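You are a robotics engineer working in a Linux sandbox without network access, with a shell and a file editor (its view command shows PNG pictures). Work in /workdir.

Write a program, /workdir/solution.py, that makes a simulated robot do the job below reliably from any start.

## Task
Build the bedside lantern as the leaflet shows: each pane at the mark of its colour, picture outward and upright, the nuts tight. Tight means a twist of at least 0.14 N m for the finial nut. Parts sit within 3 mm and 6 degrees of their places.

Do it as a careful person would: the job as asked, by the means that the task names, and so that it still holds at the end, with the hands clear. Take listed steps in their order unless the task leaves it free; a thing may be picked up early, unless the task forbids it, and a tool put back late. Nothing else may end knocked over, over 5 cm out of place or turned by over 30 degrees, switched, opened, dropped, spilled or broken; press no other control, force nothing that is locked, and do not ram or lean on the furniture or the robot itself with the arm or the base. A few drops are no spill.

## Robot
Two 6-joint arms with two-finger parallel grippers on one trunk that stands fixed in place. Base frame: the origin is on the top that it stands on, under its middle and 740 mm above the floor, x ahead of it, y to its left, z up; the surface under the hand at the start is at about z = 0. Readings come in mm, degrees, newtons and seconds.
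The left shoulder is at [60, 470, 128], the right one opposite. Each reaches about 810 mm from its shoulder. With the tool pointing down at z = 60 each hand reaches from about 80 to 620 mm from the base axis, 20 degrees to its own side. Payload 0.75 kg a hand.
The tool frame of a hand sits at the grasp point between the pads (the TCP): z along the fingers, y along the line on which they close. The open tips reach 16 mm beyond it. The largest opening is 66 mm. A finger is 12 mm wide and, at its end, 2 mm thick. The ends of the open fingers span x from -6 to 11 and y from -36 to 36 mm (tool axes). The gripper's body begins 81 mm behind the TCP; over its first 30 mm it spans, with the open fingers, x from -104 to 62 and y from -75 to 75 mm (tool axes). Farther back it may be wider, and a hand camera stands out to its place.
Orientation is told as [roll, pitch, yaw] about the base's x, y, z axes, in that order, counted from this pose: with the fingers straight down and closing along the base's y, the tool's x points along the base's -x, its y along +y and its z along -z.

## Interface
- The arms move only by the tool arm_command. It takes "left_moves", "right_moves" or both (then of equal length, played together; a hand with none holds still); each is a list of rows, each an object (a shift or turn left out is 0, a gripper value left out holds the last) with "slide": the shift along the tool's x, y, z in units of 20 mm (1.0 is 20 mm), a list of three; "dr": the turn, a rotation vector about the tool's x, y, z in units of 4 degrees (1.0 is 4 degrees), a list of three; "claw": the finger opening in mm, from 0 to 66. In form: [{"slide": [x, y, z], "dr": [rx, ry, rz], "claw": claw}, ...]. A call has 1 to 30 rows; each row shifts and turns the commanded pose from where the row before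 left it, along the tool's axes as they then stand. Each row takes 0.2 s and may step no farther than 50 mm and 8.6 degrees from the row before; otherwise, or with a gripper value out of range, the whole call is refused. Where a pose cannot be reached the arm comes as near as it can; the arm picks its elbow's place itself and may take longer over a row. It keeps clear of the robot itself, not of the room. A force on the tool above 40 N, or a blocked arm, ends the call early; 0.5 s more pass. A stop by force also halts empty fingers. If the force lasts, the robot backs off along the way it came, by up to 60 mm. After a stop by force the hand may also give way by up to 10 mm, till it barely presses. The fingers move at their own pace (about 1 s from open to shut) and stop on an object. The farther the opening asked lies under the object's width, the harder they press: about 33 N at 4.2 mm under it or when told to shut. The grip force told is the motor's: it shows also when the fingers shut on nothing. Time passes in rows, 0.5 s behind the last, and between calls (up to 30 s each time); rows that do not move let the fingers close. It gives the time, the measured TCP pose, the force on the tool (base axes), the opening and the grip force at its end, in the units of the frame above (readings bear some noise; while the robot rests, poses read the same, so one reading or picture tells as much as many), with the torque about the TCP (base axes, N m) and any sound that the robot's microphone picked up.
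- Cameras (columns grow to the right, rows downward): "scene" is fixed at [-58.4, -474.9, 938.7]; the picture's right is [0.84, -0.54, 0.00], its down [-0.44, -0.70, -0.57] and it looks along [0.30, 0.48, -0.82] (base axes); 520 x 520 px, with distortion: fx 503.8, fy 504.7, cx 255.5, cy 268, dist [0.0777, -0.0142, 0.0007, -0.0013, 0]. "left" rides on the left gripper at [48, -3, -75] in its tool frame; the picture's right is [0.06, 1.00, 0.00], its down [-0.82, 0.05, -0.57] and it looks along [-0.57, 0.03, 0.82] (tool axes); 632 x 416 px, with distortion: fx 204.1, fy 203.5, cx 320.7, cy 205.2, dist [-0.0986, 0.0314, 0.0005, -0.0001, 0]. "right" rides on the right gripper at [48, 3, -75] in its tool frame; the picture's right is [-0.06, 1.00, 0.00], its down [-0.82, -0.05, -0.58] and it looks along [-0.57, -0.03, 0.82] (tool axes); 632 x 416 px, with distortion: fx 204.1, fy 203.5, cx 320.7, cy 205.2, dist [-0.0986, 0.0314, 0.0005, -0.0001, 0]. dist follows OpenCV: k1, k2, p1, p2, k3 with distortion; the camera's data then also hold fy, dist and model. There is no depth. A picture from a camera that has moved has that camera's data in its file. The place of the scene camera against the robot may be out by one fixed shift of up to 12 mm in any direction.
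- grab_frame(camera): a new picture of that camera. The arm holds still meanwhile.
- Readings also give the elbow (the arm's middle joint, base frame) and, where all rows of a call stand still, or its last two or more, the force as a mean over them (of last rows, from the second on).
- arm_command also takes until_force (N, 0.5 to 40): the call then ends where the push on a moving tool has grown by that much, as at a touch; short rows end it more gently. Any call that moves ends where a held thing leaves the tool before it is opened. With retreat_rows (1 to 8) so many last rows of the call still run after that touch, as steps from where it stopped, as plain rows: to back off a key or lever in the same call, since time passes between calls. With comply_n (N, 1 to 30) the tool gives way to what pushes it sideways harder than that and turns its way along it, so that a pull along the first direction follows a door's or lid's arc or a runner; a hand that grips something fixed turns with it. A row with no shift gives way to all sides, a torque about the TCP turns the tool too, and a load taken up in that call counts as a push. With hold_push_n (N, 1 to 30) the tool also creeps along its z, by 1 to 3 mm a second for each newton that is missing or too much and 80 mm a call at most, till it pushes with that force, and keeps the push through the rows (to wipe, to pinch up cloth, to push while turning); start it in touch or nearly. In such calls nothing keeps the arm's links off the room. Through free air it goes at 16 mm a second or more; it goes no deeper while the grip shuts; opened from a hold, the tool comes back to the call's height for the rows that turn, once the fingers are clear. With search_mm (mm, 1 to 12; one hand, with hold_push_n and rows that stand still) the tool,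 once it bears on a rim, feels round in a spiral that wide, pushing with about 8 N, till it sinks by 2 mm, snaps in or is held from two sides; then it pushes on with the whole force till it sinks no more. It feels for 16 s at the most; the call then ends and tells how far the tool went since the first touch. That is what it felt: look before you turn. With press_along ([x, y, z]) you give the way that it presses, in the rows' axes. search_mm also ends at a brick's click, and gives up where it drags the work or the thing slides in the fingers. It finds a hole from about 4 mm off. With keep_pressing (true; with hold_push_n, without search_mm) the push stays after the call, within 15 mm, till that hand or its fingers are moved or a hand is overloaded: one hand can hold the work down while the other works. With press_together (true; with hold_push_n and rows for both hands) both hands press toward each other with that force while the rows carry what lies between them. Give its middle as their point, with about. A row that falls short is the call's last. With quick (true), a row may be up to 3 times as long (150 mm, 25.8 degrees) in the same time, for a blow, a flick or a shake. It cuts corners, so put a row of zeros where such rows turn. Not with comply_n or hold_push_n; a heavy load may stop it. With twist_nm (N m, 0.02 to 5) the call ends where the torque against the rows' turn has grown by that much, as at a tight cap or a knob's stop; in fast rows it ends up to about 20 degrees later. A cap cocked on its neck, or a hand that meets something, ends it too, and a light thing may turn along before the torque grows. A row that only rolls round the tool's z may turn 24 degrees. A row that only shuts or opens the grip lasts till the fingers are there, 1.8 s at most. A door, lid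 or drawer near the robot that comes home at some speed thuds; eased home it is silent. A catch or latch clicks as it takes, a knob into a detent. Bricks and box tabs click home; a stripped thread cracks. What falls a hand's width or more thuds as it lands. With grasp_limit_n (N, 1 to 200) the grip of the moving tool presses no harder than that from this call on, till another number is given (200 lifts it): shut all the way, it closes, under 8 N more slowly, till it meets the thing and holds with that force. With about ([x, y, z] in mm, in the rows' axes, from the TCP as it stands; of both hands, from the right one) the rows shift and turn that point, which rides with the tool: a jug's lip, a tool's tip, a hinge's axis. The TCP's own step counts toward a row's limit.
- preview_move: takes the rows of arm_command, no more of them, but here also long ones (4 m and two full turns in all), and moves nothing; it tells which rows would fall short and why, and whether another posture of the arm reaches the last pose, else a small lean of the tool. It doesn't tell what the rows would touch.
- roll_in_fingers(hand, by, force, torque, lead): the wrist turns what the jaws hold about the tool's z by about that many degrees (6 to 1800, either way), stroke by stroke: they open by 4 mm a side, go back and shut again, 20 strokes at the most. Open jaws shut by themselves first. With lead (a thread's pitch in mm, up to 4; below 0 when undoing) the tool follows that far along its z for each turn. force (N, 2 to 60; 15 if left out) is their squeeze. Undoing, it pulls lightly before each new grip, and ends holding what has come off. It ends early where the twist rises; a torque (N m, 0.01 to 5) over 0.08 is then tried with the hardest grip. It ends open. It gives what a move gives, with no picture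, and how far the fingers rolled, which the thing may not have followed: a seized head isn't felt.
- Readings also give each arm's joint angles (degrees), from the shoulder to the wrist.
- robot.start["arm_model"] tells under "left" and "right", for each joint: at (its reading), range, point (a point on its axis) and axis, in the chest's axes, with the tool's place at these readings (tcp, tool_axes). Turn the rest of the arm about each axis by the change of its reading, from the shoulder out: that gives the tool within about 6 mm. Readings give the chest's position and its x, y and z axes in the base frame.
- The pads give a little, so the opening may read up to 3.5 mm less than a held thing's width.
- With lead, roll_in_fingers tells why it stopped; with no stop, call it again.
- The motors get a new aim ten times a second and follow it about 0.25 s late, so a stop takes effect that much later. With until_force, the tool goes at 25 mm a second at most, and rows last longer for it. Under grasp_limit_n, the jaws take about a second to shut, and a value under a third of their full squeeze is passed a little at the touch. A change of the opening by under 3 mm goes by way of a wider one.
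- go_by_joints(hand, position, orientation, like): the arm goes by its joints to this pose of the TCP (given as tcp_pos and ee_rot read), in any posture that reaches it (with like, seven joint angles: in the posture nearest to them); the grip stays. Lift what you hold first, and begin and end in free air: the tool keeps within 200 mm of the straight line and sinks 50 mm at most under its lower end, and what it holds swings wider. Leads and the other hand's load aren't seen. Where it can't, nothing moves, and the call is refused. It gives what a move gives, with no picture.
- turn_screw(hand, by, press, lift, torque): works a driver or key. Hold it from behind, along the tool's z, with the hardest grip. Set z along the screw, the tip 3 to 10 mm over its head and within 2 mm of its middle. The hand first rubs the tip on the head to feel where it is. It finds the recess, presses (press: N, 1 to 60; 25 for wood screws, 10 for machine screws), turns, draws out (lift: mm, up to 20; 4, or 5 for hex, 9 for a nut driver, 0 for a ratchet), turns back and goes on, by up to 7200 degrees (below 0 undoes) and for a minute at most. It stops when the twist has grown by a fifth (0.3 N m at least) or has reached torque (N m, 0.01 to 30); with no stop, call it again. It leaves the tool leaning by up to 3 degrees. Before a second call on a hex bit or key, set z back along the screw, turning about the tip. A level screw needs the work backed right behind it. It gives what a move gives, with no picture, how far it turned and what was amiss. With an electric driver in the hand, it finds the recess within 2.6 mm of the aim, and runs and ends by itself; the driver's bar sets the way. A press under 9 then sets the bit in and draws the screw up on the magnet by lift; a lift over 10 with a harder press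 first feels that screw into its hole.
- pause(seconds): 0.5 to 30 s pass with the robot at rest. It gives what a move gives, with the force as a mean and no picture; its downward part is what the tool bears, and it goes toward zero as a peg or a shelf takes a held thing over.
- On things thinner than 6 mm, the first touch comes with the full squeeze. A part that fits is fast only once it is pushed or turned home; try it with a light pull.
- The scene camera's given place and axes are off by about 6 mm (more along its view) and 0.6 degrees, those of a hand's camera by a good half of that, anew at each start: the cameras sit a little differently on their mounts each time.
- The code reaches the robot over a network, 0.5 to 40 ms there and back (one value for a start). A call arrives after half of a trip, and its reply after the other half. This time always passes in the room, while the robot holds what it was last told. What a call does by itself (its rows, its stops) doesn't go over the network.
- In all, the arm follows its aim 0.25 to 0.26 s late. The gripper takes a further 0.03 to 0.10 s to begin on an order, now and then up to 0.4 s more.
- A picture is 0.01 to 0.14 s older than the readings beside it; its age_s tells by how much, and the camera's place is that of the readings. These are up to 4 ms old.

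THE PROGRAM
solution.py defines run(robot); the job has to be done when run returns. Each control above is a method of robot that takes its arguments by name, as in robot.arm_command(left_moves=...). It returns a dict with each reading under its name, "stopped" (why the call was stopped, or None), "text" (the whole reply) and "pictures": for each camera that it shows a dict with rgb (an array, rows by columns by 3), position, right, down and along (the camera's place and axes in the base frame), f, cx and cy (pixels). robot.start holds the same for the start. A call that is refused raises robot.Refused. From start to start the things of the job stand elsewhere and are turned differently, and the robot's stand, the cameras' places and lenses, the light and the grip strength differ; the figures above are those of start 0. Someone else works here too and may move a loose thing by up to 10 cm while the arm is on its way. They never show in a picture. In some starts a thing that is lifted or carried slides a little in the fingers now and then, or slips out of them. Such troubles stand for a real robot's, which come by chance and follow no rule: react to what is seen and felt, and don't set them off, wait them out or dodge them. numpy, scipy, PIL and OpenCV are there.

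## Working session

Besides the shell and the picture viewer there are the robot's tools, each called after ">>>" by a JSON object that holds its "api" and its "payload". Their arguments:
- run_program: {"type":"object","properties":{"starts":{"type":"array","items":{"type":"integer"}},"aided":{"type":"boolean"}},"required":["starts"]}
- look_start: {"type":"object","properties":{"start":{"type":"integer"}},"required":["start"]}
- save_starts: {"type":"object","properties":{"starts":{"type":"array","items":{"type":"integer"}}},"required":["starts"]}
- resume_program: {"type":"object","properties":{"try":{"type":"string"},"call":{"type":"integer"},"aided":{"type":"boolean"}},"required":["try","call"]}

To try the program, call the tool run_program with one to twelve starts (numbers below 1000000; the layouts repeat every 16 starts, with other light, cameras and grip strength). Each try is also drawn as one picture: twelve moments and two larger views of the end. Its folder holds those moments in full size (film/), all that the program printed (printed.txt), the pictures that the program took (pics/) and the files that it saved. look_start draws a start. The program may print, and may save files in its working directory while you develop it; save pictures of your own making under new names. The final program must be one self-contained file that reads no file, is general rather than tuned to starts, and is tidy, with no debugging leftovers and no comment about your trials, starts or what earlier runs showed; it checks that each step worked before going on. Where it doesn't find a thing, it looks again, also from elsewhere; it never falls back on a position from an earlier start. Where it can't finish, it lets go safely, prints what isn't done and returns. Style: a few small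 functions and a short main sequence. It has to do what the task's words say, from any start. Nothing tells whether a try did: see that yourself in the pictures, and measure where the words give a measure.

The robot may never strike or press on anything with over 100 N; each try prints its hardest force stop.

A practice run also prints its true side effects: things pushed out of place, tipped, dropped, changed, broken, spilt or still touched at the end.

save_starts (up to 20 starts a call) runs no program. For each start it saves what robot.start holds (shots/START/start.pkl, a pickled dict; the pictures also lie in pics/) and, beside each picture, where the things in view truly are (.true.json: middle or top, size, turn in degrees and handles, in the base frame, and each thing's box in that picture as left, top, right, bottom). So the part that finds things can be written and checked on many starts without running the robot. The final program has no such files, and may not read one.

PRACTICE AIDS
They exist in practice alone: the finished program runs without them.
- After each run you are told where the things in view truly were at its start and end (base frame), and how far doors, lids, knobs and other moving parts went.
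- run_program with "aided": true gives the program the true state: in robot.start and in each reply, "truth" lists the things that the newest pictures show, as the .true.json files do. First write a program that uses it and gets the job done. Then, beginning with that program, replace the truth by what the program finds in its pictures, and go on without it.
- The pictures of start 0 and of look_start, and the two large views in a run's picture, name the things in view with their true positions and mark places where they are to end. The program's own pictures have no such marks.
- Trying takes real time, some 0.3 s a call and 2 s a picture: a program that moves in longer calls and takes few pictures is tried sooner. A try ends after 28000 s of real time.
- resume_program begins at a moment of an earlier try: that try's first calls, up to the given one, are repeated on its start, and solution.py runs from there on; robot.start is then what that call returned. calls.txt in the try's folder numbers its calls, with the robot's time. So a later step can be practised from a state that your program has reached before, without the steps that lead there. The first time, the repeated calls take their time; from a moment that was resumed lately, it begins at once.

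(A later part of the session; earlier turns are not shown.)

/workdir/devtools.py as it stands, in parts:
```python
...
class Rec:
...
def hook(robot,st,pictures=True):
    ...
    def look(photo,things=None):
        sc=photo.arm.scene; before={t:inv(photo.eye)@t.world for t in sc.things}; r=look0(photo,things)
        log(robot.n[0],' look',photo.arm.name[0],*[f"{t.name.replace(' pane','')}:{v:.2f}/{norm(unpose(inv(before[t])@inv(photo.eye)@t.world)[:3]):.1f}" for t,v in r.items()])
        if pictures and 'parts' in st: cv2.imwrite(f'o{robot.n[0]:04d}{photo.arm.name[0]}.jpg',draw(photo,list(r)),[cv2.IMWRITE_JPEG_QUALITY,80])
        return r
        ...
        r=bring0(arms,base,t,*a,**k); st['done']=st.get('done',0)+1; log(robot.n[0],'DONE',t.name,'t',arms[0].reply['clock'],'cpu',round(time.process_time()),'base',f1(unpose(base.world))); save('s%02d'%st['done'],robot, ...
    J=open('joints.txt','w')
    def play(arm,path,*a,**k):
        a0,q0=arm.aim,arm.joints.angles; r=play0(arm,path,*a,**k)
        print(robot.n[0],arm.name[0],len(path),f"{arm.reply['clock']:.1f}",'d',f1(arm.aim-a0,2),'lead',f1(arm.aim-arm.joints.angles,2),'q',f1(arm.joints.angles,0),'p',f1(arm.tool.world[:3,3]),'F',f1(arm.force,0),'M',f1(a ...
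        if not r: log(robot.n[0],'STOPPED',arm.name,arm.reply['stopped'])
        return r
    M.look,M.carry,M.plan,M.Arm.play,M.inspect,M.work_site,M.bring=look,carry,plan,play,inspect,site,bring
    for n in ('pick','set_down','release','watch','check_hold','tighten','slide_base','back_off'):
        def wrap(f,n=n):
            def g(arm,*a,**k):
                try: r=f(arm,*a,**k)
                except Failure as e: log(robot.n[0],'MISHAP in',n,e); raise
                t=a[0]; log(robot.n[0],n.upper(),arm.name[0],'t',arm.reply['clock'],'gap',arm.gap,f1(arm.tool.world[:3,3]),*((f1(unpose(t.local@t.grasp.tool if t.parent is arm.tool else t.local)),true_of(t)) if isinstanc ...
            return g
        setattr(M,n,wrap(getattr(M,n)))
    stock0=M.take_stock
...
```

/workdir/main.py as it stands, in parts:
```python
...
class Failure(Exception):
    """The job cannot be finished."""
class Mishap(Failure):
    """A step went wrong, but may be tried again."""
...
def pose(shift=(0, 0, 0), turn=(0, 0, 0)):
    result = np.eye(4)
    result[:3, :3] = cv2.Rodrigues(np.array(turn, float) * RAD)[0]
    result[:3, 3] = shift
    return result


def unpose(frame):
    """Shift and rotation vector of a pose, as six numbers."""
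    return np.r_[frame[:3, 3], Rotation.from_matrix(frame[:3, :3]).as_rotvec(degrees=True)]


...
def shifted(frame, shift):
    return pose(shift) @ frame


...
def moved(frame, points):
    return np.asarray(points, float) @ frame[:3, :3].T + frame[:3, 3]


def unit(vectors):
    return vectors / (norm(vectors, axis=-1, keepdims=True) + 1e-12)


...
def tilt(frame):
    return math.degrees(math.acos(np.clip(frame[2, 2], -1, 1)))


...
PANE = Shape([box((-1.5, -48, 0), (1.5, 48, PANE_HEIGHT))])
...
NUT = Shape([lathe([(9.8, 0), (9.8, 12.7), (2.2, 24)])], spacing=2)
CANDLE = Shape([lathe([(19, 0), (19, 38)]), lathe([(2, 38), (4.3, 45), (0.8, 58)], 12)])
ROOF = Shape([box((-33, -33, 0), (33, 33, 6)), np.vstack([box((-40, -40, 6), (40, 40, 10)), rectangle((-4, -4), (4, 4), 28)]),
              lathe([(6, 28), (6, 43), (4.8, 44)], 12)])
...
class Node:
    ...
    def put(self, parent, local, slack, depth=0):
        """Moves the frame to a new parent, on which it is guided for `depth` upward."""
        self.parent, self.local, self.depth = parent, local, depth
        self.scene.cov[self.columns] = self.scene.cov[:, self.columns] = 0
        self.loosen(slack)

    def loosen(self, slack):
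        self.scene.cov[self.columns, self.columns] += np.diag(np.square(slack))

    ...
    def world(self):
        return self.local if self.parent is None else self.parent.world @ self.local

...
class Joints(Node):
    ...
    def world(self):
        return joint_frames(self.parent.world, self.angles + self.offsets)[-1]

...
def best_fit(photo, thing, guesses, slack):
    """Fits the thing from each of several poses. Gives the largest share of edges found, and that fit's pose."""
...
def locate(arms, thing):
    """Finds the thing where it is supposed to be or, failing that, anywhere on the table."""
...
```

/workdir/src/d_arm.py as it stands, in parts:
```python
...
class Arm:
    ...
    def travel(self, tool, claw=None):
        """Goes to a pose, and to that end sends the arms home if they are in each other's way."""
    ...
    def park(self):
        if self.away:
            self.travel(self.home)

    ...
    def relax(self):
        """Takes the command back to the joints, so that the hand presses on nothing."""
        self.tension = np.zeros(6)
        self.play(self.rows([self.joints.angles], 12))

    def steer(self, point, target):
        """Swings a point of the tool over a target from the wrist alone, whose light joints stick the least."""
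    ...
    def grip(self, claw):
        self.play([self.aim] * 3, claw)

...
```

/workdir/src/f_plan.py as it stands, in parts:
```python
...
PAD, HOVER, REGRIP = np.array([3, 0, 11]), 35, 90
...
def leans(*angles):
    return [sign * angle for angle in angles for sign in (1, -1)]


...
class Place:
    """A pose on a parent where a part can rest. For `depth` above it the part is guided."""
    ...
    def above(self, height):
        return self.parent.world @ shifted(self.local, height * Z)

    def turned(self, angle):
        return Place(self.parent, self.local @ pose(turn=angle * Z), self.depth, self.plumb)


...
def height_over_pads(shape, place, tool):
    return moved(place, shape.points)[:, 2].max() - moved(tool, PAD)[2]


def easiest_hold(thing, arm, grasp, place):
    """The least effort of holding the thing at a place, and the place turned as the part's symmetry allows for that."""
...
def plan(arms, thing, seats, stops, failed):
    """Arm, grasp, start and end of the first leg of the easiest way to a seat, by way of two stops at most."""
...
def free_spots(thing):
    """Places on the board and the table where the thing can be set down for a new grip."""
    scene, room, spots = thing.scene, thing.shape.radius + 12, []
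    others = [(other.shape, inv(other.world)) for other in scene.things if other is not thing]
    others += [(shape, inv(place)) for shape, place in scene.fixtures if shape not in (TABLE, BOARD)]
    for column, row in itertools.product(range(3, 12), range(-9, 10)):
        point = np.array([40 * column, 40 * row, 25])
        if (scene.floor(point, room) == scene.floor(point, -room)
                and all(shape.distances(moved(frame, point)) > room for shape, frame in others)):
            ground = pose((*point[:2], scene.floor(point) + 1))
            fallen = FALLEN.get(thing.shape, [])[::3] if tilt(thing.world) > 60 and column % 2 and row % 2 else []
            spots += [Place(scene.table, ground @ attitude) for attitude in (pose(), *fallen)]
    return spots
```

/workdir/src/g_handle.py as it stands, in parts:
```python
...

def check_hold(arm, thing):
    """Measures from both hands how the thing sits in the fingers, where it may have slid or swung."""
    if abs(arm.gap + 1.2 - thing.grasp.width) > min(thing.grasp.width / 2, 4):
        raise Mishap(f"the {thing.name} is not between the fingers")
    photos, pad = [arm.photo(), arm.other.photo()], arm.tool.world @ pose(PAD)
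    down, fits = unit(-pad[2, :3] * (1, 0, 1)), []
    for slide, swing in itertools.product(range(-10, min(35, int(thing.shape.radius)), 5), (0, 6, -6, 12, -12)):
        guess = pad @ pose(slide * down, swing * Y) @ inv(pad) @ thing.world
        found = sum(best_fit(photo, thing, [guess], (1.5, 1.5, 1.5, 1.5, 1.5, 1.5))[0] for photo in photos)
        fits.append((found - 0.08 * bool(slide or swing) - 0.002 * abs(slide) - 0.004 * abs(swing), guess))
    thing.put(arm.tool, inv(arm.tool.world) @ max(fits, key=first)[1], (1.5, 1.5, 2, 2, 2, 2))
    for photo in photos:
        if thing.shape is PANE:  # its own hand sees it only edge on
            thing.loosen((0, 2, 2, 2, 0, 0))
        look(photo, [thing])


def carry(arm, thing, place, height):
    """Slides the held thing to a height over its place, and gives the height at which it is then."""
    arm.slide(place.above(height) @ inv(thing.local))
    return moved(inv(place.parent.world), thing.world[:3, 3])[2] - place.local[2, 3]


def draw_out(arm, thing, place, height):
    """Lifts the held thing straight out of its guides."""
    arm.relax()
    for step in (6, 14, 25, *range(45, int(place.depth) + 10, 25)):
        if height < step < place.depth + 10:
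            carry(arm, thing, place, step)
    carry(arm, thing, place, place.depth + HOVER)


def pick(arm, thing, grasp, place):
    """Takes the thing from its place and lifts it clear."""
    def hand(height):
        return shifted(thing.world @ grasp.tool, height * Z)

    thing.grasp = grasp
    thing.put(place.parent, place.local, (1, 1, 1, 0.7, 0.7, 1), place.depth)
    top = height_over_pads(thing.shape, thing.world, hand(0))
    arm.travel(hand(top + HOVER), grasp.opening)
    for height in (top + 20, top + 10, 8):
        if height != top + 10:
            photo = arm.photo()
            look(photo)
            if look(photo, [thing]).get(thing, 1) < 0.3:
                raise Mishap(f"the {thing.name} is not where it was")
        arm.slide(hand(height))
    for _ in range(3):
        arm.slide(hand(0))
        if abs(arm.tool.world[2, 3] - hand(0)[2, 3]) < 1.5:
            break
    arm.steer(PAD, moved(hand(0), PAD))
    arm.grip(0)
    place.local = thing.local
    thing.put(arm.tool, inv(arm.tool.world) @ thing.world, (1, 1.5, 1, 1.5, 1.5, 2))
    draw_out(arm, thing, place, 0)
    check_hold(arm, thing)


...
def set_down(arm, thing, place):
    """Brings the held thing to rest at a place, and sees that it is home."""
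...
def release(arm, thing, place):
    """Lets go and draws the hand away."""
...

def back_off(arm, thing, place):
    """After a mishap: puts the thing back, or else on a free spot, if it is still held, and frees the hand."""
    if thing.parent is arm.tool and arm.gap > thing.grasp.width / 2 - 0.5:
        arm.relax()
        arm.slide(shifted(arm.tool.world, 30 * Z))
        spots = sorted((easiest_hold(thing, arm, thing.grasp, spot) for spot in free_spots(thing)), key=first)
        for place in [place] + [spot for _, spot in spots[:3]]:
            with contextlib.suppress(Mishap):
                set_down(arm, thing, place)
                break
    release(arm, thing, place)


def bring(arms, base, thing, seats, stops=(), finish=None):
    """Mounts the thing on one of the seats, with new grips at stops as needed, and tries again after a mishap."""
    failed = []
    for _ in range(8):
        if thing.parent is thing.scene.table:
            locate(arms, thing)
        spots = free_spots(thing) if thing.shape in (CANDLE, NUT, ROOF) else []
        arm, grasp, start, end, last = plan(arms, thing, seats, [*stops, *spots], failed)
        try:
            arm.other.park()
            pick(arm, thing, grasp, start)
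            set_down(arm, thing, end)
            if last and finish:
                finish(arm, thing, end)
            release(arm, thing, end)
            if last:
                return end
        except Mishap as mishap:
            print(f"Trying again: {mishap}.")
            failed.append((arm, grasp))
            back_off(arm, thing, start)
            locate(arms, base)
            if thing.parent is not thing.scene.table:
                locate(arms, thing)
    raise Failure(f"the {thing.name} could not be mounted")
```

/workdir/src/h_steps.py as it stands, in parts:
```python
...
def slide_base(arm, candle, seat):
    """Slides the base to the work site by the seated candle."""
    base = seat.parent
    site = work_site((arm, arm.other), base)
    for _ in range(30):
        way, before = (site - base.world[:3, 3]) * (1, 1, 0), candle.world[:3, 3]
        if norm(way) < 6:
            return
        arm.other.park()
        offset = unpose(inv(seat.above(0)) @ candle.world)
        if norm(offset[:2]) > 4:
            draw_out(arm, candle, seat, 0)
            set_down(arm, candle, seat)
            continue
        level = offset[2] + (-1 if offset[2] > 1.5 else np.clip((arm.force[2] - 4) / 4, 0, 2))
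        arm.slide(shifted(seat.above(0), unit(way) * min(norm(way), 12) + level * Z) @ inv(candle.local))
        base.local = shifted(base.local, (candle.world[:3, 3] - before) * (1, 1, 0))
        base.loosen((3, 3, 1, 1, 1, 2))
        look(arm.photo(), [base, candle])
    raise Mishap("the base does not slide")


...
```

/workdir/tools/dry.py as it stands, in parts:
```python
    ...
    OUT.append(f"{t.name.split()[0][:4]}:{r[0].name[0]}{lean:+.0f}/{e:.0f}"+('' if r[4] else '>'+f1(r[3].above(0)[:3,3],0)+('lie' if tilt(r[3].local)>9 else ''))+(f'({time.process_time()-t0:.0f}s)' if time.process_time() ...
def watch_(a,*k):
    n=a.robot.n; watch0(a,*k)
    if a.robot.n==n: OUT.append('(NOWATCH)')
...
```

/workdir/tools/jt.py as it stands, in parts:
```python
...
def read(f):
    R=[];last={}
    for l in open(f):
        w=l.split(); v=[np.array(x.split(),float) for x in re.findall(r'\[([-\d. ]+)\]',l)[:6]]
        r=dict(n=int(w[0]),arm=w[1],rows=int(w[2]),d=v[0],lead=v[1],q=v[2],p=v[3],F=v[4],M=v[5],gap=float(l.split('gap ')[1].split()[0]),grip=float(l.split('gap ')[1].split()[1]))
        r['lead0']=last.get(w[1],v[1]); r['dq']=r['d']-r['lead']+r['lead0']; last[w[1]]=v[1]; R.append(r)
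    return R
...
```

View /tmp/s.png

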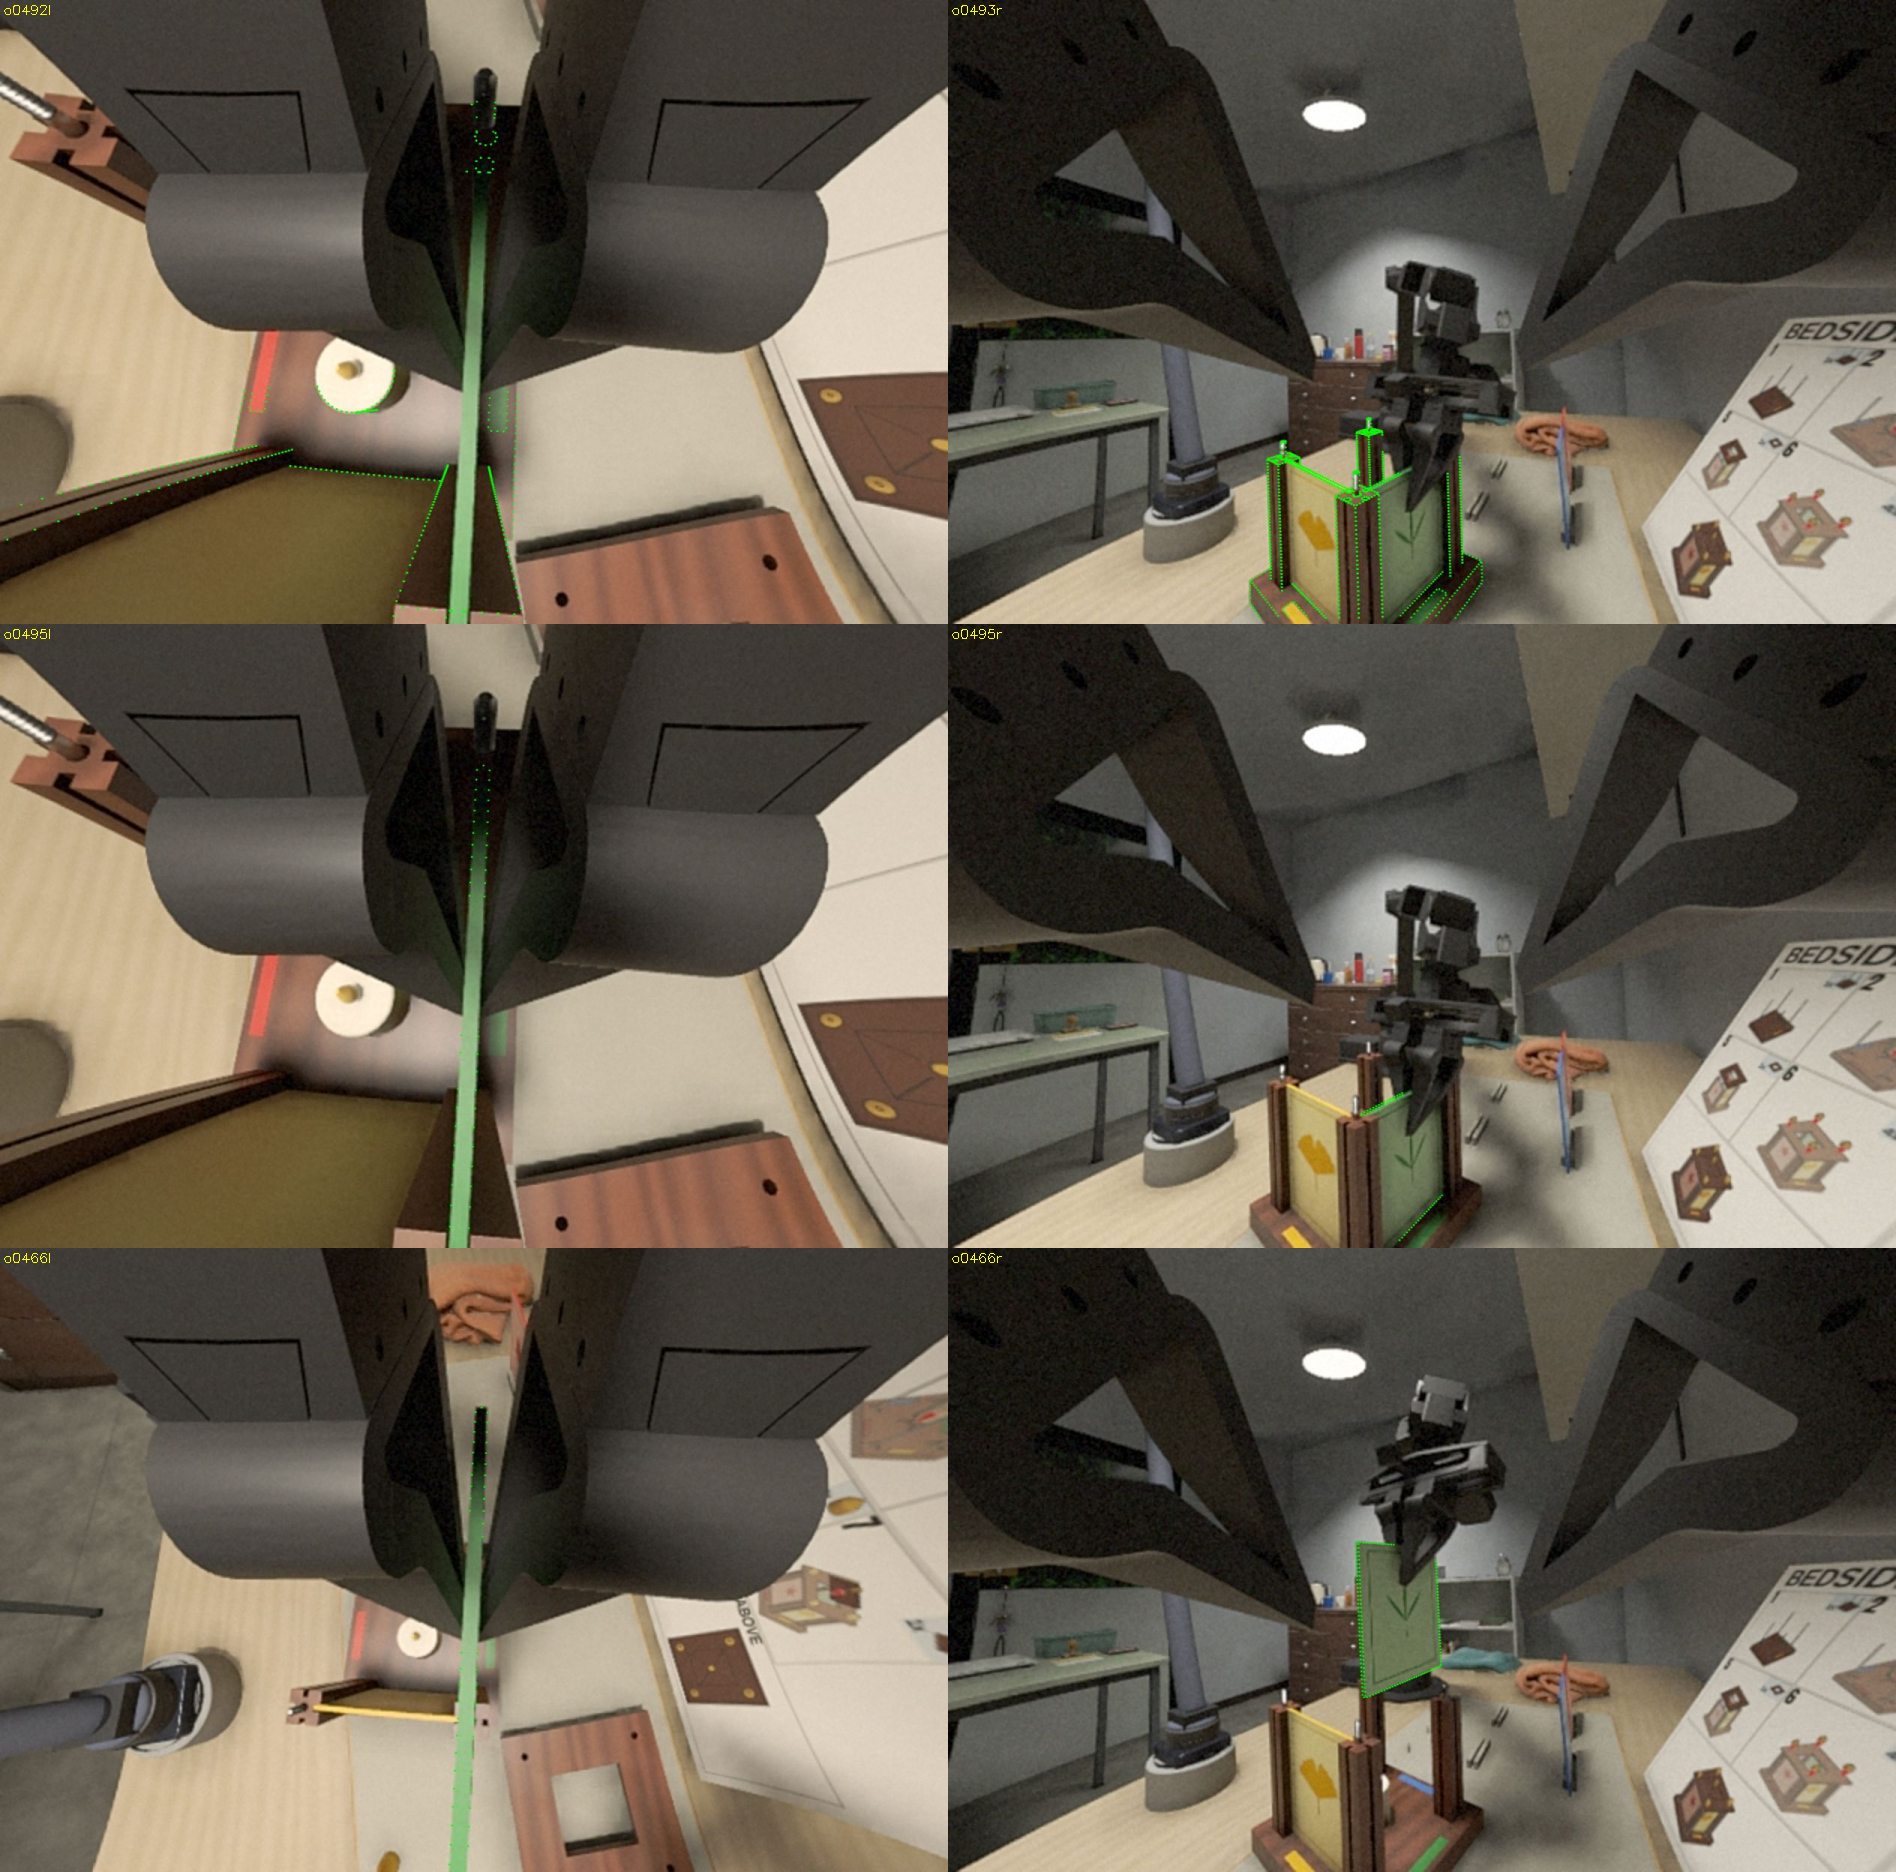

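```bash
cd /workdir
python3 - <<'E'
import re
p='/workdir/src/g_handle.py'; s=open(p).read()
old=s[s.index('def check_hold'):s.index('def carry')]
new='''def check_hold(arm, thing, guided=False):
    """Measures from both hands how the thing sits in the fingers, where it may have slid or, unless guided, swung."""
    if not holds(arm, thing):
        raise Mishap(f"the {thing.name} is not between the fingers")
    photos, pad = [arm.photo(), arm.other.photo()], arm.tool.world @ pose(PAD)
    down, fits = unit(-pad[2, :3] * (1, 0, 1)), []
    slack = np.array([0.4, 0.4, 2, 0.4, 0.4, 0.4] if guided else [1.5, 1.5, 2, 2, 2, 2])
    for slide, swing in itertools.product(range(-10, min(35, int(thing.shape.radius)), 5), [0] if guided else [0, *leans(6, 12)]):
        guess = pad @ pose(slide * down, swing * Y) @ inv(pad) @ thing.world
        found = sum(best_fit(photo, thing, [guess], slack.clip(0, 1.5))[0] for photo in photos)
        fits.append((found - 0.08 * bool(slide or swing) - 0.002 * abs(slide) - 0.004 * abs(swing), guess))
    thing.put(arm.tool, inv(arm.tool.world) @ max(fits, key=first)[1], slack)
    for photo in photos:
        if thing.shape is PANE and not guided:  # its own hand sees it only edge on
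            thing.loosen((0, 2, 2, 2, 0, 0))
        look(photo, [thing])


'''
s=s.replace(old,'''def holds(arm, thing):
    return abs(arm.gap + 1.2 - thing.grasp.width) < min(thing.grasp.width / 2, 4)


'''+new)
old=s[s.index('def pick'):s.index('def watch')]
new='''def take_hold(arm, thing, grasp, place):
    """Closes the fingers on the thing where it rests."""
    def hand(height):
        return shifted(thing.world @ grasp.tool, height * Z)

    thing.grasp = grasp
    thing.put(place.parent, place.local, (1, 1, 1, 0.7, 0.7, 1), place.depth)
    top = height_over_pads(thing.shape, thing.world, hand(0))
    arm.travel(hand(top + HOVER), grasp.opening)
    for height in (top + 20, top + 10, 8):
        if height != top + 10:
            photo = arm.photo()
            look(photo)
            if look(photo, [thing]).get(thing, 1) < 0.3:
                raise Mishap(f"the {thing.name} is not where it was")
        arm.slide(hand(height))
    for _ in range(3):
        arm.slide(hand(0))
        if abs(arm.tool.world[2, 3] - hand(0)[2, 3]) < 1.5:
            break
    arm.steer(PAD, moved(hand(0), PAD))
    arm.grip(0)
    place.local = thing.local
    thing.put(arm.tool, inv(arm.tool.world) @ thing.world, (1, 1.5, 1, 1.5, 1.5, 2))


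'''
s=s.replace(old,new)
s=s.replace('''        check_hold(arm, thing)
        offset = unpose(inv(place.above(0)) @ thing.world)
        height = moved(inv(place.parent.world), thing.world[:3, 3])[2] - place.local[2, 3]
        if height < 2.5 and (norm(offset[:2]) < 2.5 or not depth):
            return
        draw_out(arm, thing, place, height)
''','''        check_hold(arm, thing, guided=True)
        offset = place.offset(thing)
        if offset[2] < 2.5 and (norm(offset[:2]) < 4 or not depth):
            return
        draw_out(arm, thing, place)
''')
s=s.replace('''    arm.slide(place.above(height) @ inv(thing.local))
    return moved(inv(place.parent.world), thing.world[:3, 3])[2] - place.local[2, 3]
''','''    arm.slide(place.above(height) @ inv(thing.local))
    return place.offset(thing)[2]
''')
s=s.replace('''def draw_out(arm, thing, place, height):
    """Lifts the held thing straight out of its guides."""
    arm.relax()
    for step in (6, 14, 25, *range(45, int(place.depth) + 10, 25)):
        if height < step < place.depth + 10:
''','''def draw_out(arm, thing, place):
    """Lifts the held thing straight out of its guides."""
    arm.relax()
    for step in (6, 14, 25, *range(45, int(place.depth) + 10, 25)):
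        if place.offset(thing)[2] < step < place.depth + 10:
''')
old=s[s.index('def back_off'):]
new='''def back_off(arm, thing, place):
    """After a mishap: puts the thing back, or else on a free spot, if it is still held, and frees the hand."""
    if thing.parent is arm.tool and holds(arm, thing):
        arm.relax()
        arm.slide(shifted(arm.tool.world, 30 * Z))
        spots = sorted((easiest_hold(thing, arm, thing.grasp, spot) for spot in free_spots(thing)), key=first)
        for place in [place] + [spot for _, spot in spots[:3]]:
            with contextlib.suppress(Mishap):
                set_down(arm, thing, place)
                break
    release(arm, thing, place)


def bring(arms, base, thing, seats, stops=(), finish=None):
    """Mounts the thing on one of the seats, with new grips at stops as needed, and tries again after a mishap."""
    failed = []
    for _ in range(8):
        if thing.parent is thing.scene.table:
            locate(arms, thing)
        spots = free_spots(thing) if thing.shape in (CANDLE, NUT, ROOF) else []
        reached = [seat for seat in seats if seat.has(thing)]
        arm, grasp, start, end, last = plan(arms, thing, reached or seats, [*stops, *spots], failed)
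        try:
            arm.other.park()
            take_hold(arm, thing, grasp, start)
            if not reached:
                draw_out(arm, thing, start)
                check_hold(arm, thing)
                set_down(arm, thing, end)
            if last and finish:
                finish(arm, thing, end)
            release(arm, thing, end)
            if last:
                return end
        except Mishap as mishap:
            print(f"Trying again: {mishap}.")
            failed.append((arm, grasp))
            back_off(arm, thing, start)
            locate(arms, base)
            if thing.parent is not thing.scene.table:
                locate(arms, thing)
    raise Failure(f"the {thing.name} could not be mounted")


'''
s=s.replace(old,new)
open(p,'w').write(s)

p='/workdir/src/f_plan.py'; s=open(p).read()
s=s.replace('''    def turned(self, angle):
        return Place(''','''    def offset(self, thing):
        return moved(inv(self.parent.world), thing.world[:3, 3]) - self.local[:3, 3]

    def has(self, thing):
        return np.all(abs(self.offset(thing) + 2 * Z) < (3, 3, 4.5)) and tilt(inv(self.above(0)) @ thing.world) < 6

    def turned(self, angle):
        return Place(''')
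s=s.replace('''    for column, row in itertools.product(range(3, 12), range(-9, 10)):''','''    for column, row in itertools.product(range(3, 12), range(-9, 10)) if thing.shape is not PANE else ():''')
open(p,'w').write(s)

p='/workdir/src/h_steps.py'; s=open(p).read()
s=s.replace("draw_out(arm, candle, seat, 0)","draw_out(arm, candle, seat)").replace("offset = unpose(inv(seat.above(0)) @ candle.world)","offset = seat.offset(candle)")
open(p,'w').write(s)
p='/workdir/devtools.py'; s=open(p).read()
s=s.replace("('pick','set_down'","('take_hold','set_down'")
open(p,'w').write(s)
E
grep -n "pick" tools/dry.py | head; cat build.sh; cat solution.py; ls old; sed -n 1,60p tools/dry.py
```

```text
#!/bin/sh
cd /workdir; cat src/*.py > main.py; python3 -c "import main"
import sys; sys.path.insert(0,'/workdir')
from devtools import full as run
f_handle_old.py
src3
src5
vis0.py
vis1.py
import sys; sys.path[:0]=['/workdir','/workdir/tools']
from devtools import *
import io
with contextlib.redirect_stdout(io.StringIO()): from layouts import things
LIE={(1,'nut'):(116,-27),(4,'nut'):(116,-92),(13,'nut'):(116,13),(2,'candle'):(90,-178),(4,'candle'):(90,175),(12,'candle'):(90,-175),(10,'candle'):(17,177),(2,'roof'):(11,-90),(4,'roof'):(9,-175),(13,'roof'):(8,-87),(15,'roof'):(7,-88)}
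class Bot:
    class Refused(Exception): pass
    def __init__(s,i):
        s.start=Fake(i).start; s.r={k:v for k,v in s.start.items() if k!='pictures'}; s.r['stopped']=None; s.width=0; s.n=0; s.t=0; s.turn=0
        s.T={h:pose(s.r[h+'_tcp_pos'],Rotation.from_euler('xyz',s.r[h+'_ee_rot'],degrees=True).as_rotvec(degrees=True))@pose(turn=180*Y) for h in('left','right')}
    def arm_command(s,**k):
        (n,rows),=k.items(); h=n[:-6]; s.n+=1; s.t+=.5+.2*len(rows)
        for r in rows:
            assert norm(r['slide'])*20<50 and (norm(r['dr'])*4<8.6 or (norm(r['dr'][:2])<1e-4 and abs(r['dr'][2])*4<24)),r
            s.T[h]=s.T[h]@pose(np.array(r['slide'])*20,np.array(r['dr'])*4)
        s.r[h+'_tcp_pos']=s.T[h][:3,3]; s.r[h+'_ee_rot']=Rotation.from_matrix((s.T[h]@pose(turn=180*Y))[:3,:3]).as_euler('xyz',degrees=True)
        s.r[h+'_finger_gap']=r['claw'] or s.width-1.2
        if len(rows)==1 and r['claw']==0 and abs(r['dr'][2])>1: s.turn+=r['dr'][2]*4
        s.r[h+'_moment']=[0,0,max(0,s.turn-2150)*.008]
        return dict(s.r)
    def go_by_joints(s,**k): return dict(s.r)
def stock(i):
    def take_stock(arms):
        sc=arms[0].scene; M.survey(arms); T=things(i)
        if i==12: T.append(dict(name='battery candle',centre=[28,65,19],tilt=90,yaw=92,foot_top_z=[0,38]))
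        g=lambda n:[t for t in T if t['name'].endswith(n)]
        c=g('frame')[0]['centre']; jig=Node(sc,sc.table,pose((c[0]-65,c[1]+205,0))); sc.board=jig.world; sc.fixtures+=[(x,jig.world) for x in(BOARD,RACKS,LEAFLET)]
        b=g('base')[0]; base=Node(sc,sc.table,pose((*b['centre'][:2],9),(b['yaw']+90)*Z),shape=BASE,name='base')
        posts=[Node(sc,jig,p,shape=POST,name='post') for p in POSTS_IN_JIG]; panes=[Node(sc,jig,PANES_IN_JIG[k],shape=PANE,name=n+' pane') for k,n in zip((1,2,3,0),MARKS)]
        frame=Node(sc,jig,FRAME_IN_JIG,shape=FRAME,name='frame')
        def loose(n,sh,mid):
            o=[]
            for t in g(n):
                P=pose(turn=t['yaw']*Z)
                if t['tilt']>5: a,h=LIE[i,n]; P=pose(turn=a*np.cross(Z,pose(turn=h*Z)[:3,0]))@P
                o.append(Node(sc,sc.table,pose(t['centre'])@P@pose(-mid*Z),shape=sh,name=n))
            return o
        return base,(loose('candle',CANDLE,29)[0],posts,panes,frame,loose('nut',NUT,12),loose('roof',ROOF,22)[0])
    return take_stock
M.Arm.allowance=lambda a,q:np.zeros(6); M.Arm.photo=lambda a:a; M.measure_mount=lambda p:0
M.look=lambda p,things=None:{t:1 for t in things or ()}
M.best_fit=lambda p,t,g,s:(1,t.world)
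def inspect_(arms,t):
    m=moved(t.world,t.shape.middle); a=min(arms,key=lambda a:norm(m-a.root[:3,3])); n=len(M.photos_of(a,m,150+t.shape.radius))
    if n<3: OUT.append(f'(views {n})')
    return True
M.inspect=inspect_
plan0,watch0,site0,slide0=M.plan,M.watch,M.work_site,M.Arm.slide
def plan_(arms,t,*a):
    t0=time.process_time(); r=plan0(arms,t,*a); arms[0].robot.width=r[1].width; arms[0].robot.turn=0
    e=sum(easiest_hold(t,r[0],r[1],p)[0] for p in r[2:4]); lean=round(tilt(r[1].tool@pose(turn=180*Y)))*np.sign(r[1].tool[2,0])
    OUT.append(f"{t.name.split()[0][:4]}:{r[0].name[0]}{lean:+.0f}/{e:.0f}"+('' if r[4] else '>'+f1(r[3].above(0)[:3,3],0)+('lie' if tilt(r[3].local)>9 else ''))+(f'({time.process_time()-t0:.0f}s)' if time.process_time()-t0>3 else '')); return r
def watch_(a,*k):
    n=a.robot.n; watch0(a,*k)
    if a.robot.n==n: OUT.append('(NOWATCH)')
def site_(arms,b):
    r=site0(arms,b); OUT.append('site'+f1(r[:2],0)+f1((r-b.world[:3,3])[:2],0)); return r
def slide_(a,T):
    r=slide0(a,T); q=a.joints.angles; c=a.scene.clearance(a.body(q,66)[1:],a.held); o=min(gap_between(*x,*y) for x in a.body(q,66) for y in a.other.body(a.other.joints.angles,66))
    for bad,n in ((c<4,'CLOSE'),(o<20,'ARMS'),(not a.reaches(T),'REACH')):
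```

```bash
cd /workdir && ./build.sh && export OMP_NUM_THREADS=1 && timeout 300 python3 tools/dry.py 0 3 2>&1 | cut -c1-700
```

```text
0 cand:r-0/13 site[273 27][0 0] post:l-30/105 post:l-20/8 post:l-20/10 post:l-0/3 yell:l-20/158 gree:l+20/70 red:l-10/0 blue:l-0/24 fram:r-0/4 nut:r-0/39 nut:r-0/55 nut:r-20/0>[216 39 156](5s) nut:l-0/34 nut:r-20/0>[216 39 156](6s) nut:l-0/43 roof:r-15/12 | The lantern is built.  1095 calls 1241s cpu 40s
3 cand:l-20/0>[120 -120 1](5s) NOWAYrphotos_of[135 -345 280][87 -143 131]34/-51 cand:r-0/13 site[237 8][-88 8] post:l-0/5>[186 63 27] post:r-20/31 post:l-20/19 post:l-10/9 post:l-0/5 yell:l-10/27>[186 8 31] yell:r-10/18 gree:l+10/55 red:l-10/5 blue:l-0/16 fram:r-0/0 nut:r-0/32 nut:r-0/41 nut:r-0/12>[183 8 156](5s) nut:l-0/37 nut:r-0/12>[183 8 156](5s) nut:l-0/37 roof:r-15/0 | The lantern is built.  1200 calls 1372s cpu 45s
```

>>> {"api": "run_program", "payload": {"starts": [0,3,1,2,13,10], "aided": true}}

```text
start 0: the program ran to its end; ended at 2048 s after 2027 calls; force stops 0; side effects: none; picture: runs/039_start0/film.png
truly, at the start (base frame, mm): lantern base middle [273.0, 27.0, 86.0], turned -102.0 degrees; battery candle middle [123.0, -88.0, 29.0], turned -31.0 degrees; corner post middle [225.0, 190.0, 69.0], turned -90.0 degrees; corner post middle [225.0, 256.0, 69.0], turned -90.0 degrees; corner post middle [225.0, 322.0, 69.0], turned -90.0 degrees; corner post middle [225.0, 388.0, 69.0], turned -90.0 degrees; lantern pane middle [443.0, 355.0, 67.0], turned -90.0 degrees; lantern pane middle [325.0, 220.0, 67.0], turned -90.0 degrees; lantern pane middle [323.0, 355.0, 67.0], turned -90.0 degrees; lantern pane middle [443.0, 220.0, 67.0], turned -90.0 degrees; top frame middle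 [410.0, -155.0, 25.0], turned -90.0 degrees; lantern roof middle [315.0, -412.0, 22.0], turned -30.0 degrees; finial nut middle [210.0, -181.0, 21.0], turned 118.0 degrees; finial nut middle [241.0, -264.0, 21.0], turned 110.0 degrees; finial nut middle [388.0, -286.0, 21.0], turned -164.0 degrees; finial nut middle [456.0, -323.0, 21.0], turned 27.0 degrees
truly, at the end (base frame, mm): lantern base middle [286.0, 42.0, 86.0], turned -102.0 degrees; corner post middle [328.0, -23.0, 87.0], turned 168.0 degrees; corner post middle [220.0, 0.0, 87.0], turned 166.0 degrees; corner post middle [351.0, 85.0, 87.0], turned -103.0 degrees; corner post middle [243.0, 108.0, 87.0], turned 168.0 degrees; lantern pane middle [231.0, 54.0, 89.0], turned -102.0 degrees; lantern pane middle [274.0, -11.0, 89.0], turned -12.0 degrees; lantern pane middle [298.0, 97.0, 89.0], turned 168.0 degrees; top frame middle [286.0, 43.0, 151.0], turned 168.0 degrees; lantern roof middle [285.0, 43.0, 170.0], turned 78.0 degrees; finial nut middle [220.0, 0.0, 167.0], turned -42.0 degrees; finial nut middle [351.0, 84.0, 167.0], turned -168.0 degrees; finial nut middle [328.0, -23.0, 167.0], turned 0.0 degrees; finial nut middle [243.0, 108.0, 167.0], turned 60.0 degrees; orange t-shirt middle [410.0, 574.0, 22.0], its own corners (two of the hem, then the upper outer ends) [[386.0, 624.0, 3.0], [416.0, 569.0, 2.0], [348.0, 541.0, 1.0], [525.0, 617.0, 2.0]], the middle of its top edge [445.0, 528.0, 2.0], 22% lying open
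Trying again: the nut has slipped from the fingers.
Trying again: the right arm was stopped on its way.
The lantern is built.

start 3: the program ran to its end; ended at 2346 s after 2429 calls; force stops 0; side effects: none; picture: runs/039_start3/film.png
truly, at the start (base frame, mm): lantern base middle [325.0, 0.0, 86.0], turned -90.0 degrees; battery candle middle [89.0, 22.0, 29.0], turned 42.0 degrees; corner post middle [225.0, 140.0, 69.0], turned -90.0 degrees; corner post middle [225.0, 206.0, 69.0], turned -90.0 degrees; corner post middle [225.0, 272.0, 69.0], turned -90.0 degrees; corner post middle [225.0, 338.0, 69.0], turned -90.0 degrees; lantern pane middle [443.0, 305.0, 67.0], turned -90.0 degrees; lantern pane middle [323.0, 170.0, 67.0], turned -90.0 degrees; lantern pane middle [323.0, 305.0, 67.0], turned -90.0 degrees; lantern pane middle [443.0, 170.0, 67.0], turned -90.0 degrees; top frame middle [410.0, -205.0, 25.0], turned -90.0 degrees; lantern roof middle [526.0, -431.0, 22.0], turned -60.0 degrees; finial nut middle [301.0, -251.0, 21.0], turned -34.0 degrees; finial nut middle [329.0, -373.0, 21.0], turned 90.0 degrees; finial nut middle [411.0, -335.0, 21.0], turned 90.0 degrees; finial nut middle [535.0, -275.0, 12.0], turned -44.0 degrees
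truly, at the end (base frame, mm): lantern base middle [258.0, -11.0, 86.0], turned -73.0 degrees; corner post middle [326.0, -48.0, 87.0], turned 17.0 degrees; corner post middle [221.0, -80.0, 87.0], turned -164.0 degrees; corner post middle [295.0, 57.0, 87.0], turned -164.0 degrees; corner post middle [190.0, 26.0, 87.0], turned -73.0 degrees; lantern pane middle [205.0, -26.0, 89.0], turned -74.0 degrees; lantern pane middle [274.0, -63.0, 89.0], turned 17.0 degrees; lantern pane middle [310.0, 5.0, 89.0], turned 106.0 degrees; lantern pane middle [242.0, 42.0, 89.0], turned -163.0 degrees; top frame middle [259.0, -11.0, 151.0], turned -164.0 degrees; lantern roof middle [526.0, -431.0, 22.0], turned -60.0 degrees; finial nut middle [190.0, 26.0, 171.0], turned 90.0 degrees; finial nut middle [330.0, -6.0, 163.0], turned -70.0 degrees; finial nut middle [221.0, -80.0, 167.0], turned 92.0 degrees; finial nut middle [327.0, -48.0, 167.0], turned 172.0 degrees; orange t-shirt middle [410.0, 524.0, 22.0], its own corners (two of the hem, then the upper outer ends) [[386.0, 574.0, 3.0], [416.0, 519.0, 2.0], [348.0, 491.0, 1.0], [525.0, 567.0, 2.0]], the middle of its top edge [445.0, 478.0, 2.0], 22% lying open
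Trying again: the green pane does not go in.
Trying again: the green pane does not go in.
Trying again: the blue pane is not where it was.
Trying again: the nut has slipped from the fingers.
Trying again: the nut has slipped from the fingers.
Stopped: the nut is not to be found. Not done: nuts, roof.

start 1: the program ran to its end; ended at 656 s after 676 calls; force stops 0; side effects: none; picture: runs/039_start1/film.png
truly, at the start (base frame, mm): lantern base middle [325.0, 200.0, 86.0], turned -90.0 degrees; battery candle middle [315.0, -246.0, 29.0], turned 33.0 degrees; corner post middle [225.0, 340.0, 69.0], turned -90.0 degrees; corner post middle [225.0, 406.0, 69.0], turned -90.0 degrees; corner post middle [225.0, 472.0, 69.0], turned -90.0 degrees; corner post middle [225.0, 538.0, 69.0], turned -90.0 degrees; lantern pane middle [443.0, 505.0, 67.0], turned -90.0 degrees; lantern pane middle [323.0, 370.0, 67.0], turned -90.0 degrees; lantern pane middle [323.0, 505.0, 67.0], turned -90.0 degrees; lantern pane middle [443.0, 370.0, 67.0], turned -90.0 degrees; top frame middle [410.0, -5.0, 25.0], turned -90.0 degrees; lantern roof middle [103.0, 168.0, 22.0], turned -52.0 degrees; finial nut middle [301.0, 30.0, 21.0], turned 74.0 degrees; finial nut middle [353.0, -135.0, 21.0], turned 90.0 degrees; finial nut middle [408.0, -117.0, 21.0], turned 10.0 degrees; finial nut middle [542.0, -50.0, 8.0], turned -76.0 degrees
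truly, at the end (base frame, mm): lantern base middle [262.0, 160.0, 86.0], turned -98.0 degrees; battery candle middle [261.0, 160.0, 56.0], turned 20.0 degrees; corner post middle [309.0, 99.0, 87.0], turned -99.0 degrees; corner post middle [200.0, 113.0, 87.0], turned 175.0 degrees; corner post middle [324.0, 208.0, 87.0], turned -98.0 degrees; corner post middle [215.0, 223.0, 87.0], turned 172.0 degrees; lantern pane middle [441.0, 505.0, 66.0], turned -90.0 degrees; lantern pane middle [272.0, 409.0, 22.0], turned -17.0 degrees; lantern pane middle [327.0, 517.0, 67.0], turned -90.0 degrees; lantern pane middle [441.0, 370.0, 66.0], turned -90.0 degrees; top frame middle [410.0, -5.0, 25.0], turned -90.0 degrees; lantern roof middle [103.0, 168.0, 22.0], turned -52.0 degrees; finial nut middle [301.0, 30.0, 21.0], turned 74.0 degrees; finial nut middle [353.0, -135.0, 21.0], turned 90.0 degrees; finial nut middle [408.0, -117.0, 21.0], turned 10.0 degrees; finial nut middle [542.0, -50.0, 8.0], turned -76.0 degrees
Trying again: the base is not where it was.
Stopped: the yellow pane is not to be found. Not done: panes, top frame, nuts, roof.

start 2: the program ran to its end; ended at 1995 s after 1744 calls; force stops 0; side effects: none; picture: runs/039_start2/film.png
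truly, at the start (base frame, mm): lantern base middle [261.0, 15.0, 86.0], turned -180.0 degrees; battery candle middle [130.0, -212.0, 19.0], turned -87.0 degrees; corner post middle [225.0, 190.0, 69.0], turned -90.0 degrees; corner post middle [225.0, 256.0, 69.0], turned -90.0 degrees; corner post middle [225.0, 322.0, 69.0], turned -90.0 degrees; corner post middle [225.0, 388.0, 69.0], turned -90.0 degrees; lantern pane middle [443.0, 355.0, 67.0], turned -90.0 degrees; lantern pane middle [325.0, 220.0, 67.0], turned -90.0 degrees; lantern pane middle [323.0, 355.0, 67.0], turned -90.0 degrees; lantern pane middle [443.0, 220.0, 67.0], turned -90.0 degrees; top frame middle [410.0, -155.0, 25.0], turned -90.0 degrees; lantern roof middle [399.0, -357.0, 28.0], turned -93.0 degrees; finial nut middle [229.0, -255.0, 21.0], turned -77.0 degrees; finial nut middle [297.0, -249.0, 21.0], turned -168.0 degrees; finial nut middle [411.0, -285.0, 21.0], turned 90.0 degrees; finial nut middle [469.0, -285.0, 21.0], turned 90.0 degrees
truly, at the end (base frame, mm): lantern base middle [301.0, 25.0, 86.0], turned 175.0 degrees; battery candle middle [301.0, 25.0, 56.0], turned 72.0 degrees; corner post middle [351.0, -35.0, 87.0], turned 175.0 degrees; corner post middle [242.0, -25.0, 87.0], turned 175.0 degrees; corner post middle [361.0, 74.0, 87.0], turned -96.0 degrees; corner post middle [251.0, 85.0, 87.0], turned -95.0 degrees; lantern pane middle [305.0, 80.0, 89.0], turned 175.0 degrees; lantern pane middle [247.0, 30.0, 89.0], turned -95.0 degrees; lantern pane middle [296.0, -30.0, 89.0], turned -5.0 degrees; lantern pane middle [356.0, 20.0, 89.0], turned 85.0 degrees; top frame middle [300.0, 25.0, 151.0], turned 175.0 degrees; lantern roof middle [398.0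, -360.0, 28.0], turned -90.0 degrees; finial nut middle [229.0, -255.0, 21.0], turned -77.0 degrees; finial nut middle [297.0, -249.0, 21.0], turned -168.0 degrees; finial nut middle [351.0, -35.0, 167.0], turned -92.0 degrees; finial nut middle [241.0, -25.0, 167.0], turned -152.0 degrees
Trying again: the right arm was stopped on its way.
Trying again: the top frame is not between the fingers.
Trying again: the top frame is not where it was.
Trying again: the top frame is not between the fingers.
Trying again: the nut is not where it was.
Trying again: the nut has slipped from the fingers.
Trying again: the nut has slipped from the fingers.
Trying again: the nut has slipped from the fingers.
Trying again: the nut has slipped from the fingers.
Trying again: the nut has slipped from the fingers.
Trying again: the nut has slipped from the fingers.
Trying again: the nut has slipped from the fingers.
Trying again: the nut has slipped from the fingers.
Stopped: the nut could not be mounted. Not done: nuts, roof.

start 13: the program ran to its end; ended at 1346 s after 1325 calls; force stops 0; side effects: none; picture: runs/039_start13/film.png
truly, at the start (base frame, mm): lantern base middle [173.0, -7.0, 84.0], turned 69.0 degrees; battery candle middle [411.0, -52.0, 38.0], turned -98.0 degrees; corner post middle [225.0, 140.0, 69.0], turned -90.0 degrees; corner post middle [225.0, 206.0, 69.0], turned -90.0 degrees; corner post middle [225.0, 272.0, 69.0], turned -90.0 degrees; corner post middle [225.0, 338.0, 69.0], turned -90.0 degrees; lantern pane middle [443.0, 305.0, 67.0], turned -90.0 degrees; lantern pane middle [325.0, 170.0, 67.0], turned -90.0 degrees; lantern pane middle [323.0, 305.0, 67.0], turned -90.0 degrees; lantern pane middle [443.0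, 170.0, 67.0], turned -90.0 degrees; top frame middle [410.0, -205.0, 25.0], turned -90.0 degrees; lantern roof middle [271.0, -422.0, 27.0], turned -94.0 degrees; finial nut middle [295.0, -288.0, 21.0], turned 106.0 degrees; finial nut middle [379.0, -365.0, 21.0], turned -84.0 degrees; finial nut middle [542.0, -278.0, 8.0], turned -36.0 degrees; finial nut middle [596.0, -282.0, 12.0], turned 84.0 degrees
truly, at the end (base frame, mm): lantern base middle [231.0, 8.0, 85.0], turned 89.0 degrees; corner post middle [285.0, -47.0, 87.0], turned 180.0 degrees; corner post middle [176.0, -46.0, 85.0], turned 179.0 degrees; corner post middle [287.0, 62.0, 87.0], turned 178.0 degrees; corner post middle [177.0, 65.0, 85.0], turned 179.0 degrees; lantern pane middle [286.0, 7.0, 88.0], turned 89.0 degrees; lantern pane middle [232.0, 63.0, 88.0], turned 179.0 degrees; lantern pane middle [176.0, 9.0, 87.0], turned -91.0 degrees; lantern pane middle [230.0, -46.0, 87.0], turned -1.0 degrees; top frame middle [231.0, 8.0, 150.0], turned 179.0 degrees; lantern roof middle [272.0, -423.0, 27.0], turned -94.0 degrees; finial nut middle [296.0, -288.0, 21.0], turned 106.0 degrees; finial nut middle [390.0, -273.0, 21.0], turned -97.0 degrees; finial nut middle [255.0, 111.0, 19.0], turned 155.0 degrees; orange t-shirt middle [410.0, 523.0, 22.0], its own corners (two of the hem, then the upper outer ends) [[387.0, 573.0, 3.0], [416.0, 519.0, 2.0], [348.0, 491.0, 1.0], [525.0, 567.0, 2.0]], the middle of its top edge [445.0, 478.0, 2.0], 22% lying open; teal shorts middle [164.0, 705.0, 18.0], its own corners (two of the hem, then the upper outer ends) [[108.0, 714.0, 1.0], [205.0, 721.0, 1.0], [278.0, 713.0, 2.0], [208.0, 679.0, 1.0]], the middle of its top edge [282.0, 652.0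, 6.0], 41% lying open
Trying again: the candle does not go in.
Trying again: the nut is not where it was.
Trying again: the nut has slipped from the fingers.
Stopped: no arm can bring the nut to its place. Not done: nuts, roof.

start 10: the program ran to its end; ended at 2178 s after 2103 calls; force stops 0; side effects: none; picture: runs/039_start10/film.png
truly, at the start (base frame, mm): lantern base middle [381.0, -13.0, 86.0], turned 72.0 degrees; battery candle middle [154.0, -48.0, 33.0], turned 116.0 degrees; corner post middle [225.0, 140.0, 69.0], turned -90.0 degrees; corner post middle [225.0, 206.0, 69.0], turned -90.0 degrees; corner post middle [225.0, 272.0, 69.0], turned -90.0 degrees; corner post middle [225.0, 338.0, 69.0], turned -90.0 degrees; lantern pane middle [443.0, 305.0, 67.0], turned -90.0 degrees; lantern pane middle [325.0, 170.0, 67.0], turned -90.0 degrees; lantern pane middle [323.0, 305.0, 67.0], turned -90.0 degrees; lantern pane middle [443.0, 170.0, 67.0], turned -90.0 degrees; top frame middle [410.0, -205.0, 25.0], turned -90.0 degrees; lantern roof middle [205.0, -317.0, 31.0], turned 150.0 degrees; finial nut middle [335.0, -331.0, 21.0], turned 67.0 degrees; finial nut middle [379.0, -380.0, 21.0], turned -180.0 degrees; finial nut middle [482.0, -336.0, 21.0], turned 45.0 degrees; finial nut middle [498.0, -384.0, 21.0], turned -85.0 degrees
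truly, at the end (base frame, mm): lantern base middle [216.0, -27.0, 85.0], turned 11.0 degrees; battery candle middle [216.0, -27.0, 55.0], turned 23.0 degrees; corner post middle [172.0, -92.0, 85.0], turned -169.0 degrees; corner post middle [151.0, 16.0, 84.0], turned 101.0 degrees; corner post middle [281.0, -70.0, 87.0], turned -169.0 degrees; corner post middle [259.0, 38.0, 87.0], turned 101.0 degrees; lantern pane middle [226.0, -81.0, 88.0], turned 11.0 degrees; lantern pane middle [270.0, -16.0, 89.0], turned 101.0 degrees; lantern pane middle [205.0, 27.0, 87.0], turned -169.0 degrees; lantern pane middle [161.0, -38.0, 86.0], turned -79.0 degrees; top frame middle [215.0, -27.0, 150.0], turned 101.0 degrees; lantern roof middle [205.0, -317.0, 31.0], turned 150.0 degrees; finial nut middle [257.0, 38.0, 167.0], turned -33.0 degrees; finial nut middle [149.0, 17.0, 164.0], turned -28.0 degrees; finial nut middle [171.0, -91.0, 165.0], turned -174.0 degrees; finial nut middle [498.0, -384.0, 21.0], turned -85.0 degrees
Trying again: the red pane does not go in.
Trying again: the nut has slipped from the fingers.
Trying again: the nut has slipped from the fingers.
Trying again: the nut has slipped from the fingers.
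Trying again: the nut has slipped from the fingers.
Trying again: the nut has slipped from the fingers.
Trying again: the nut has slipped from the fingers.
Trying again: the nut has slipped from the fingers.
Stopped: the nut could not be mounted. Not done: nuts, roof.
```

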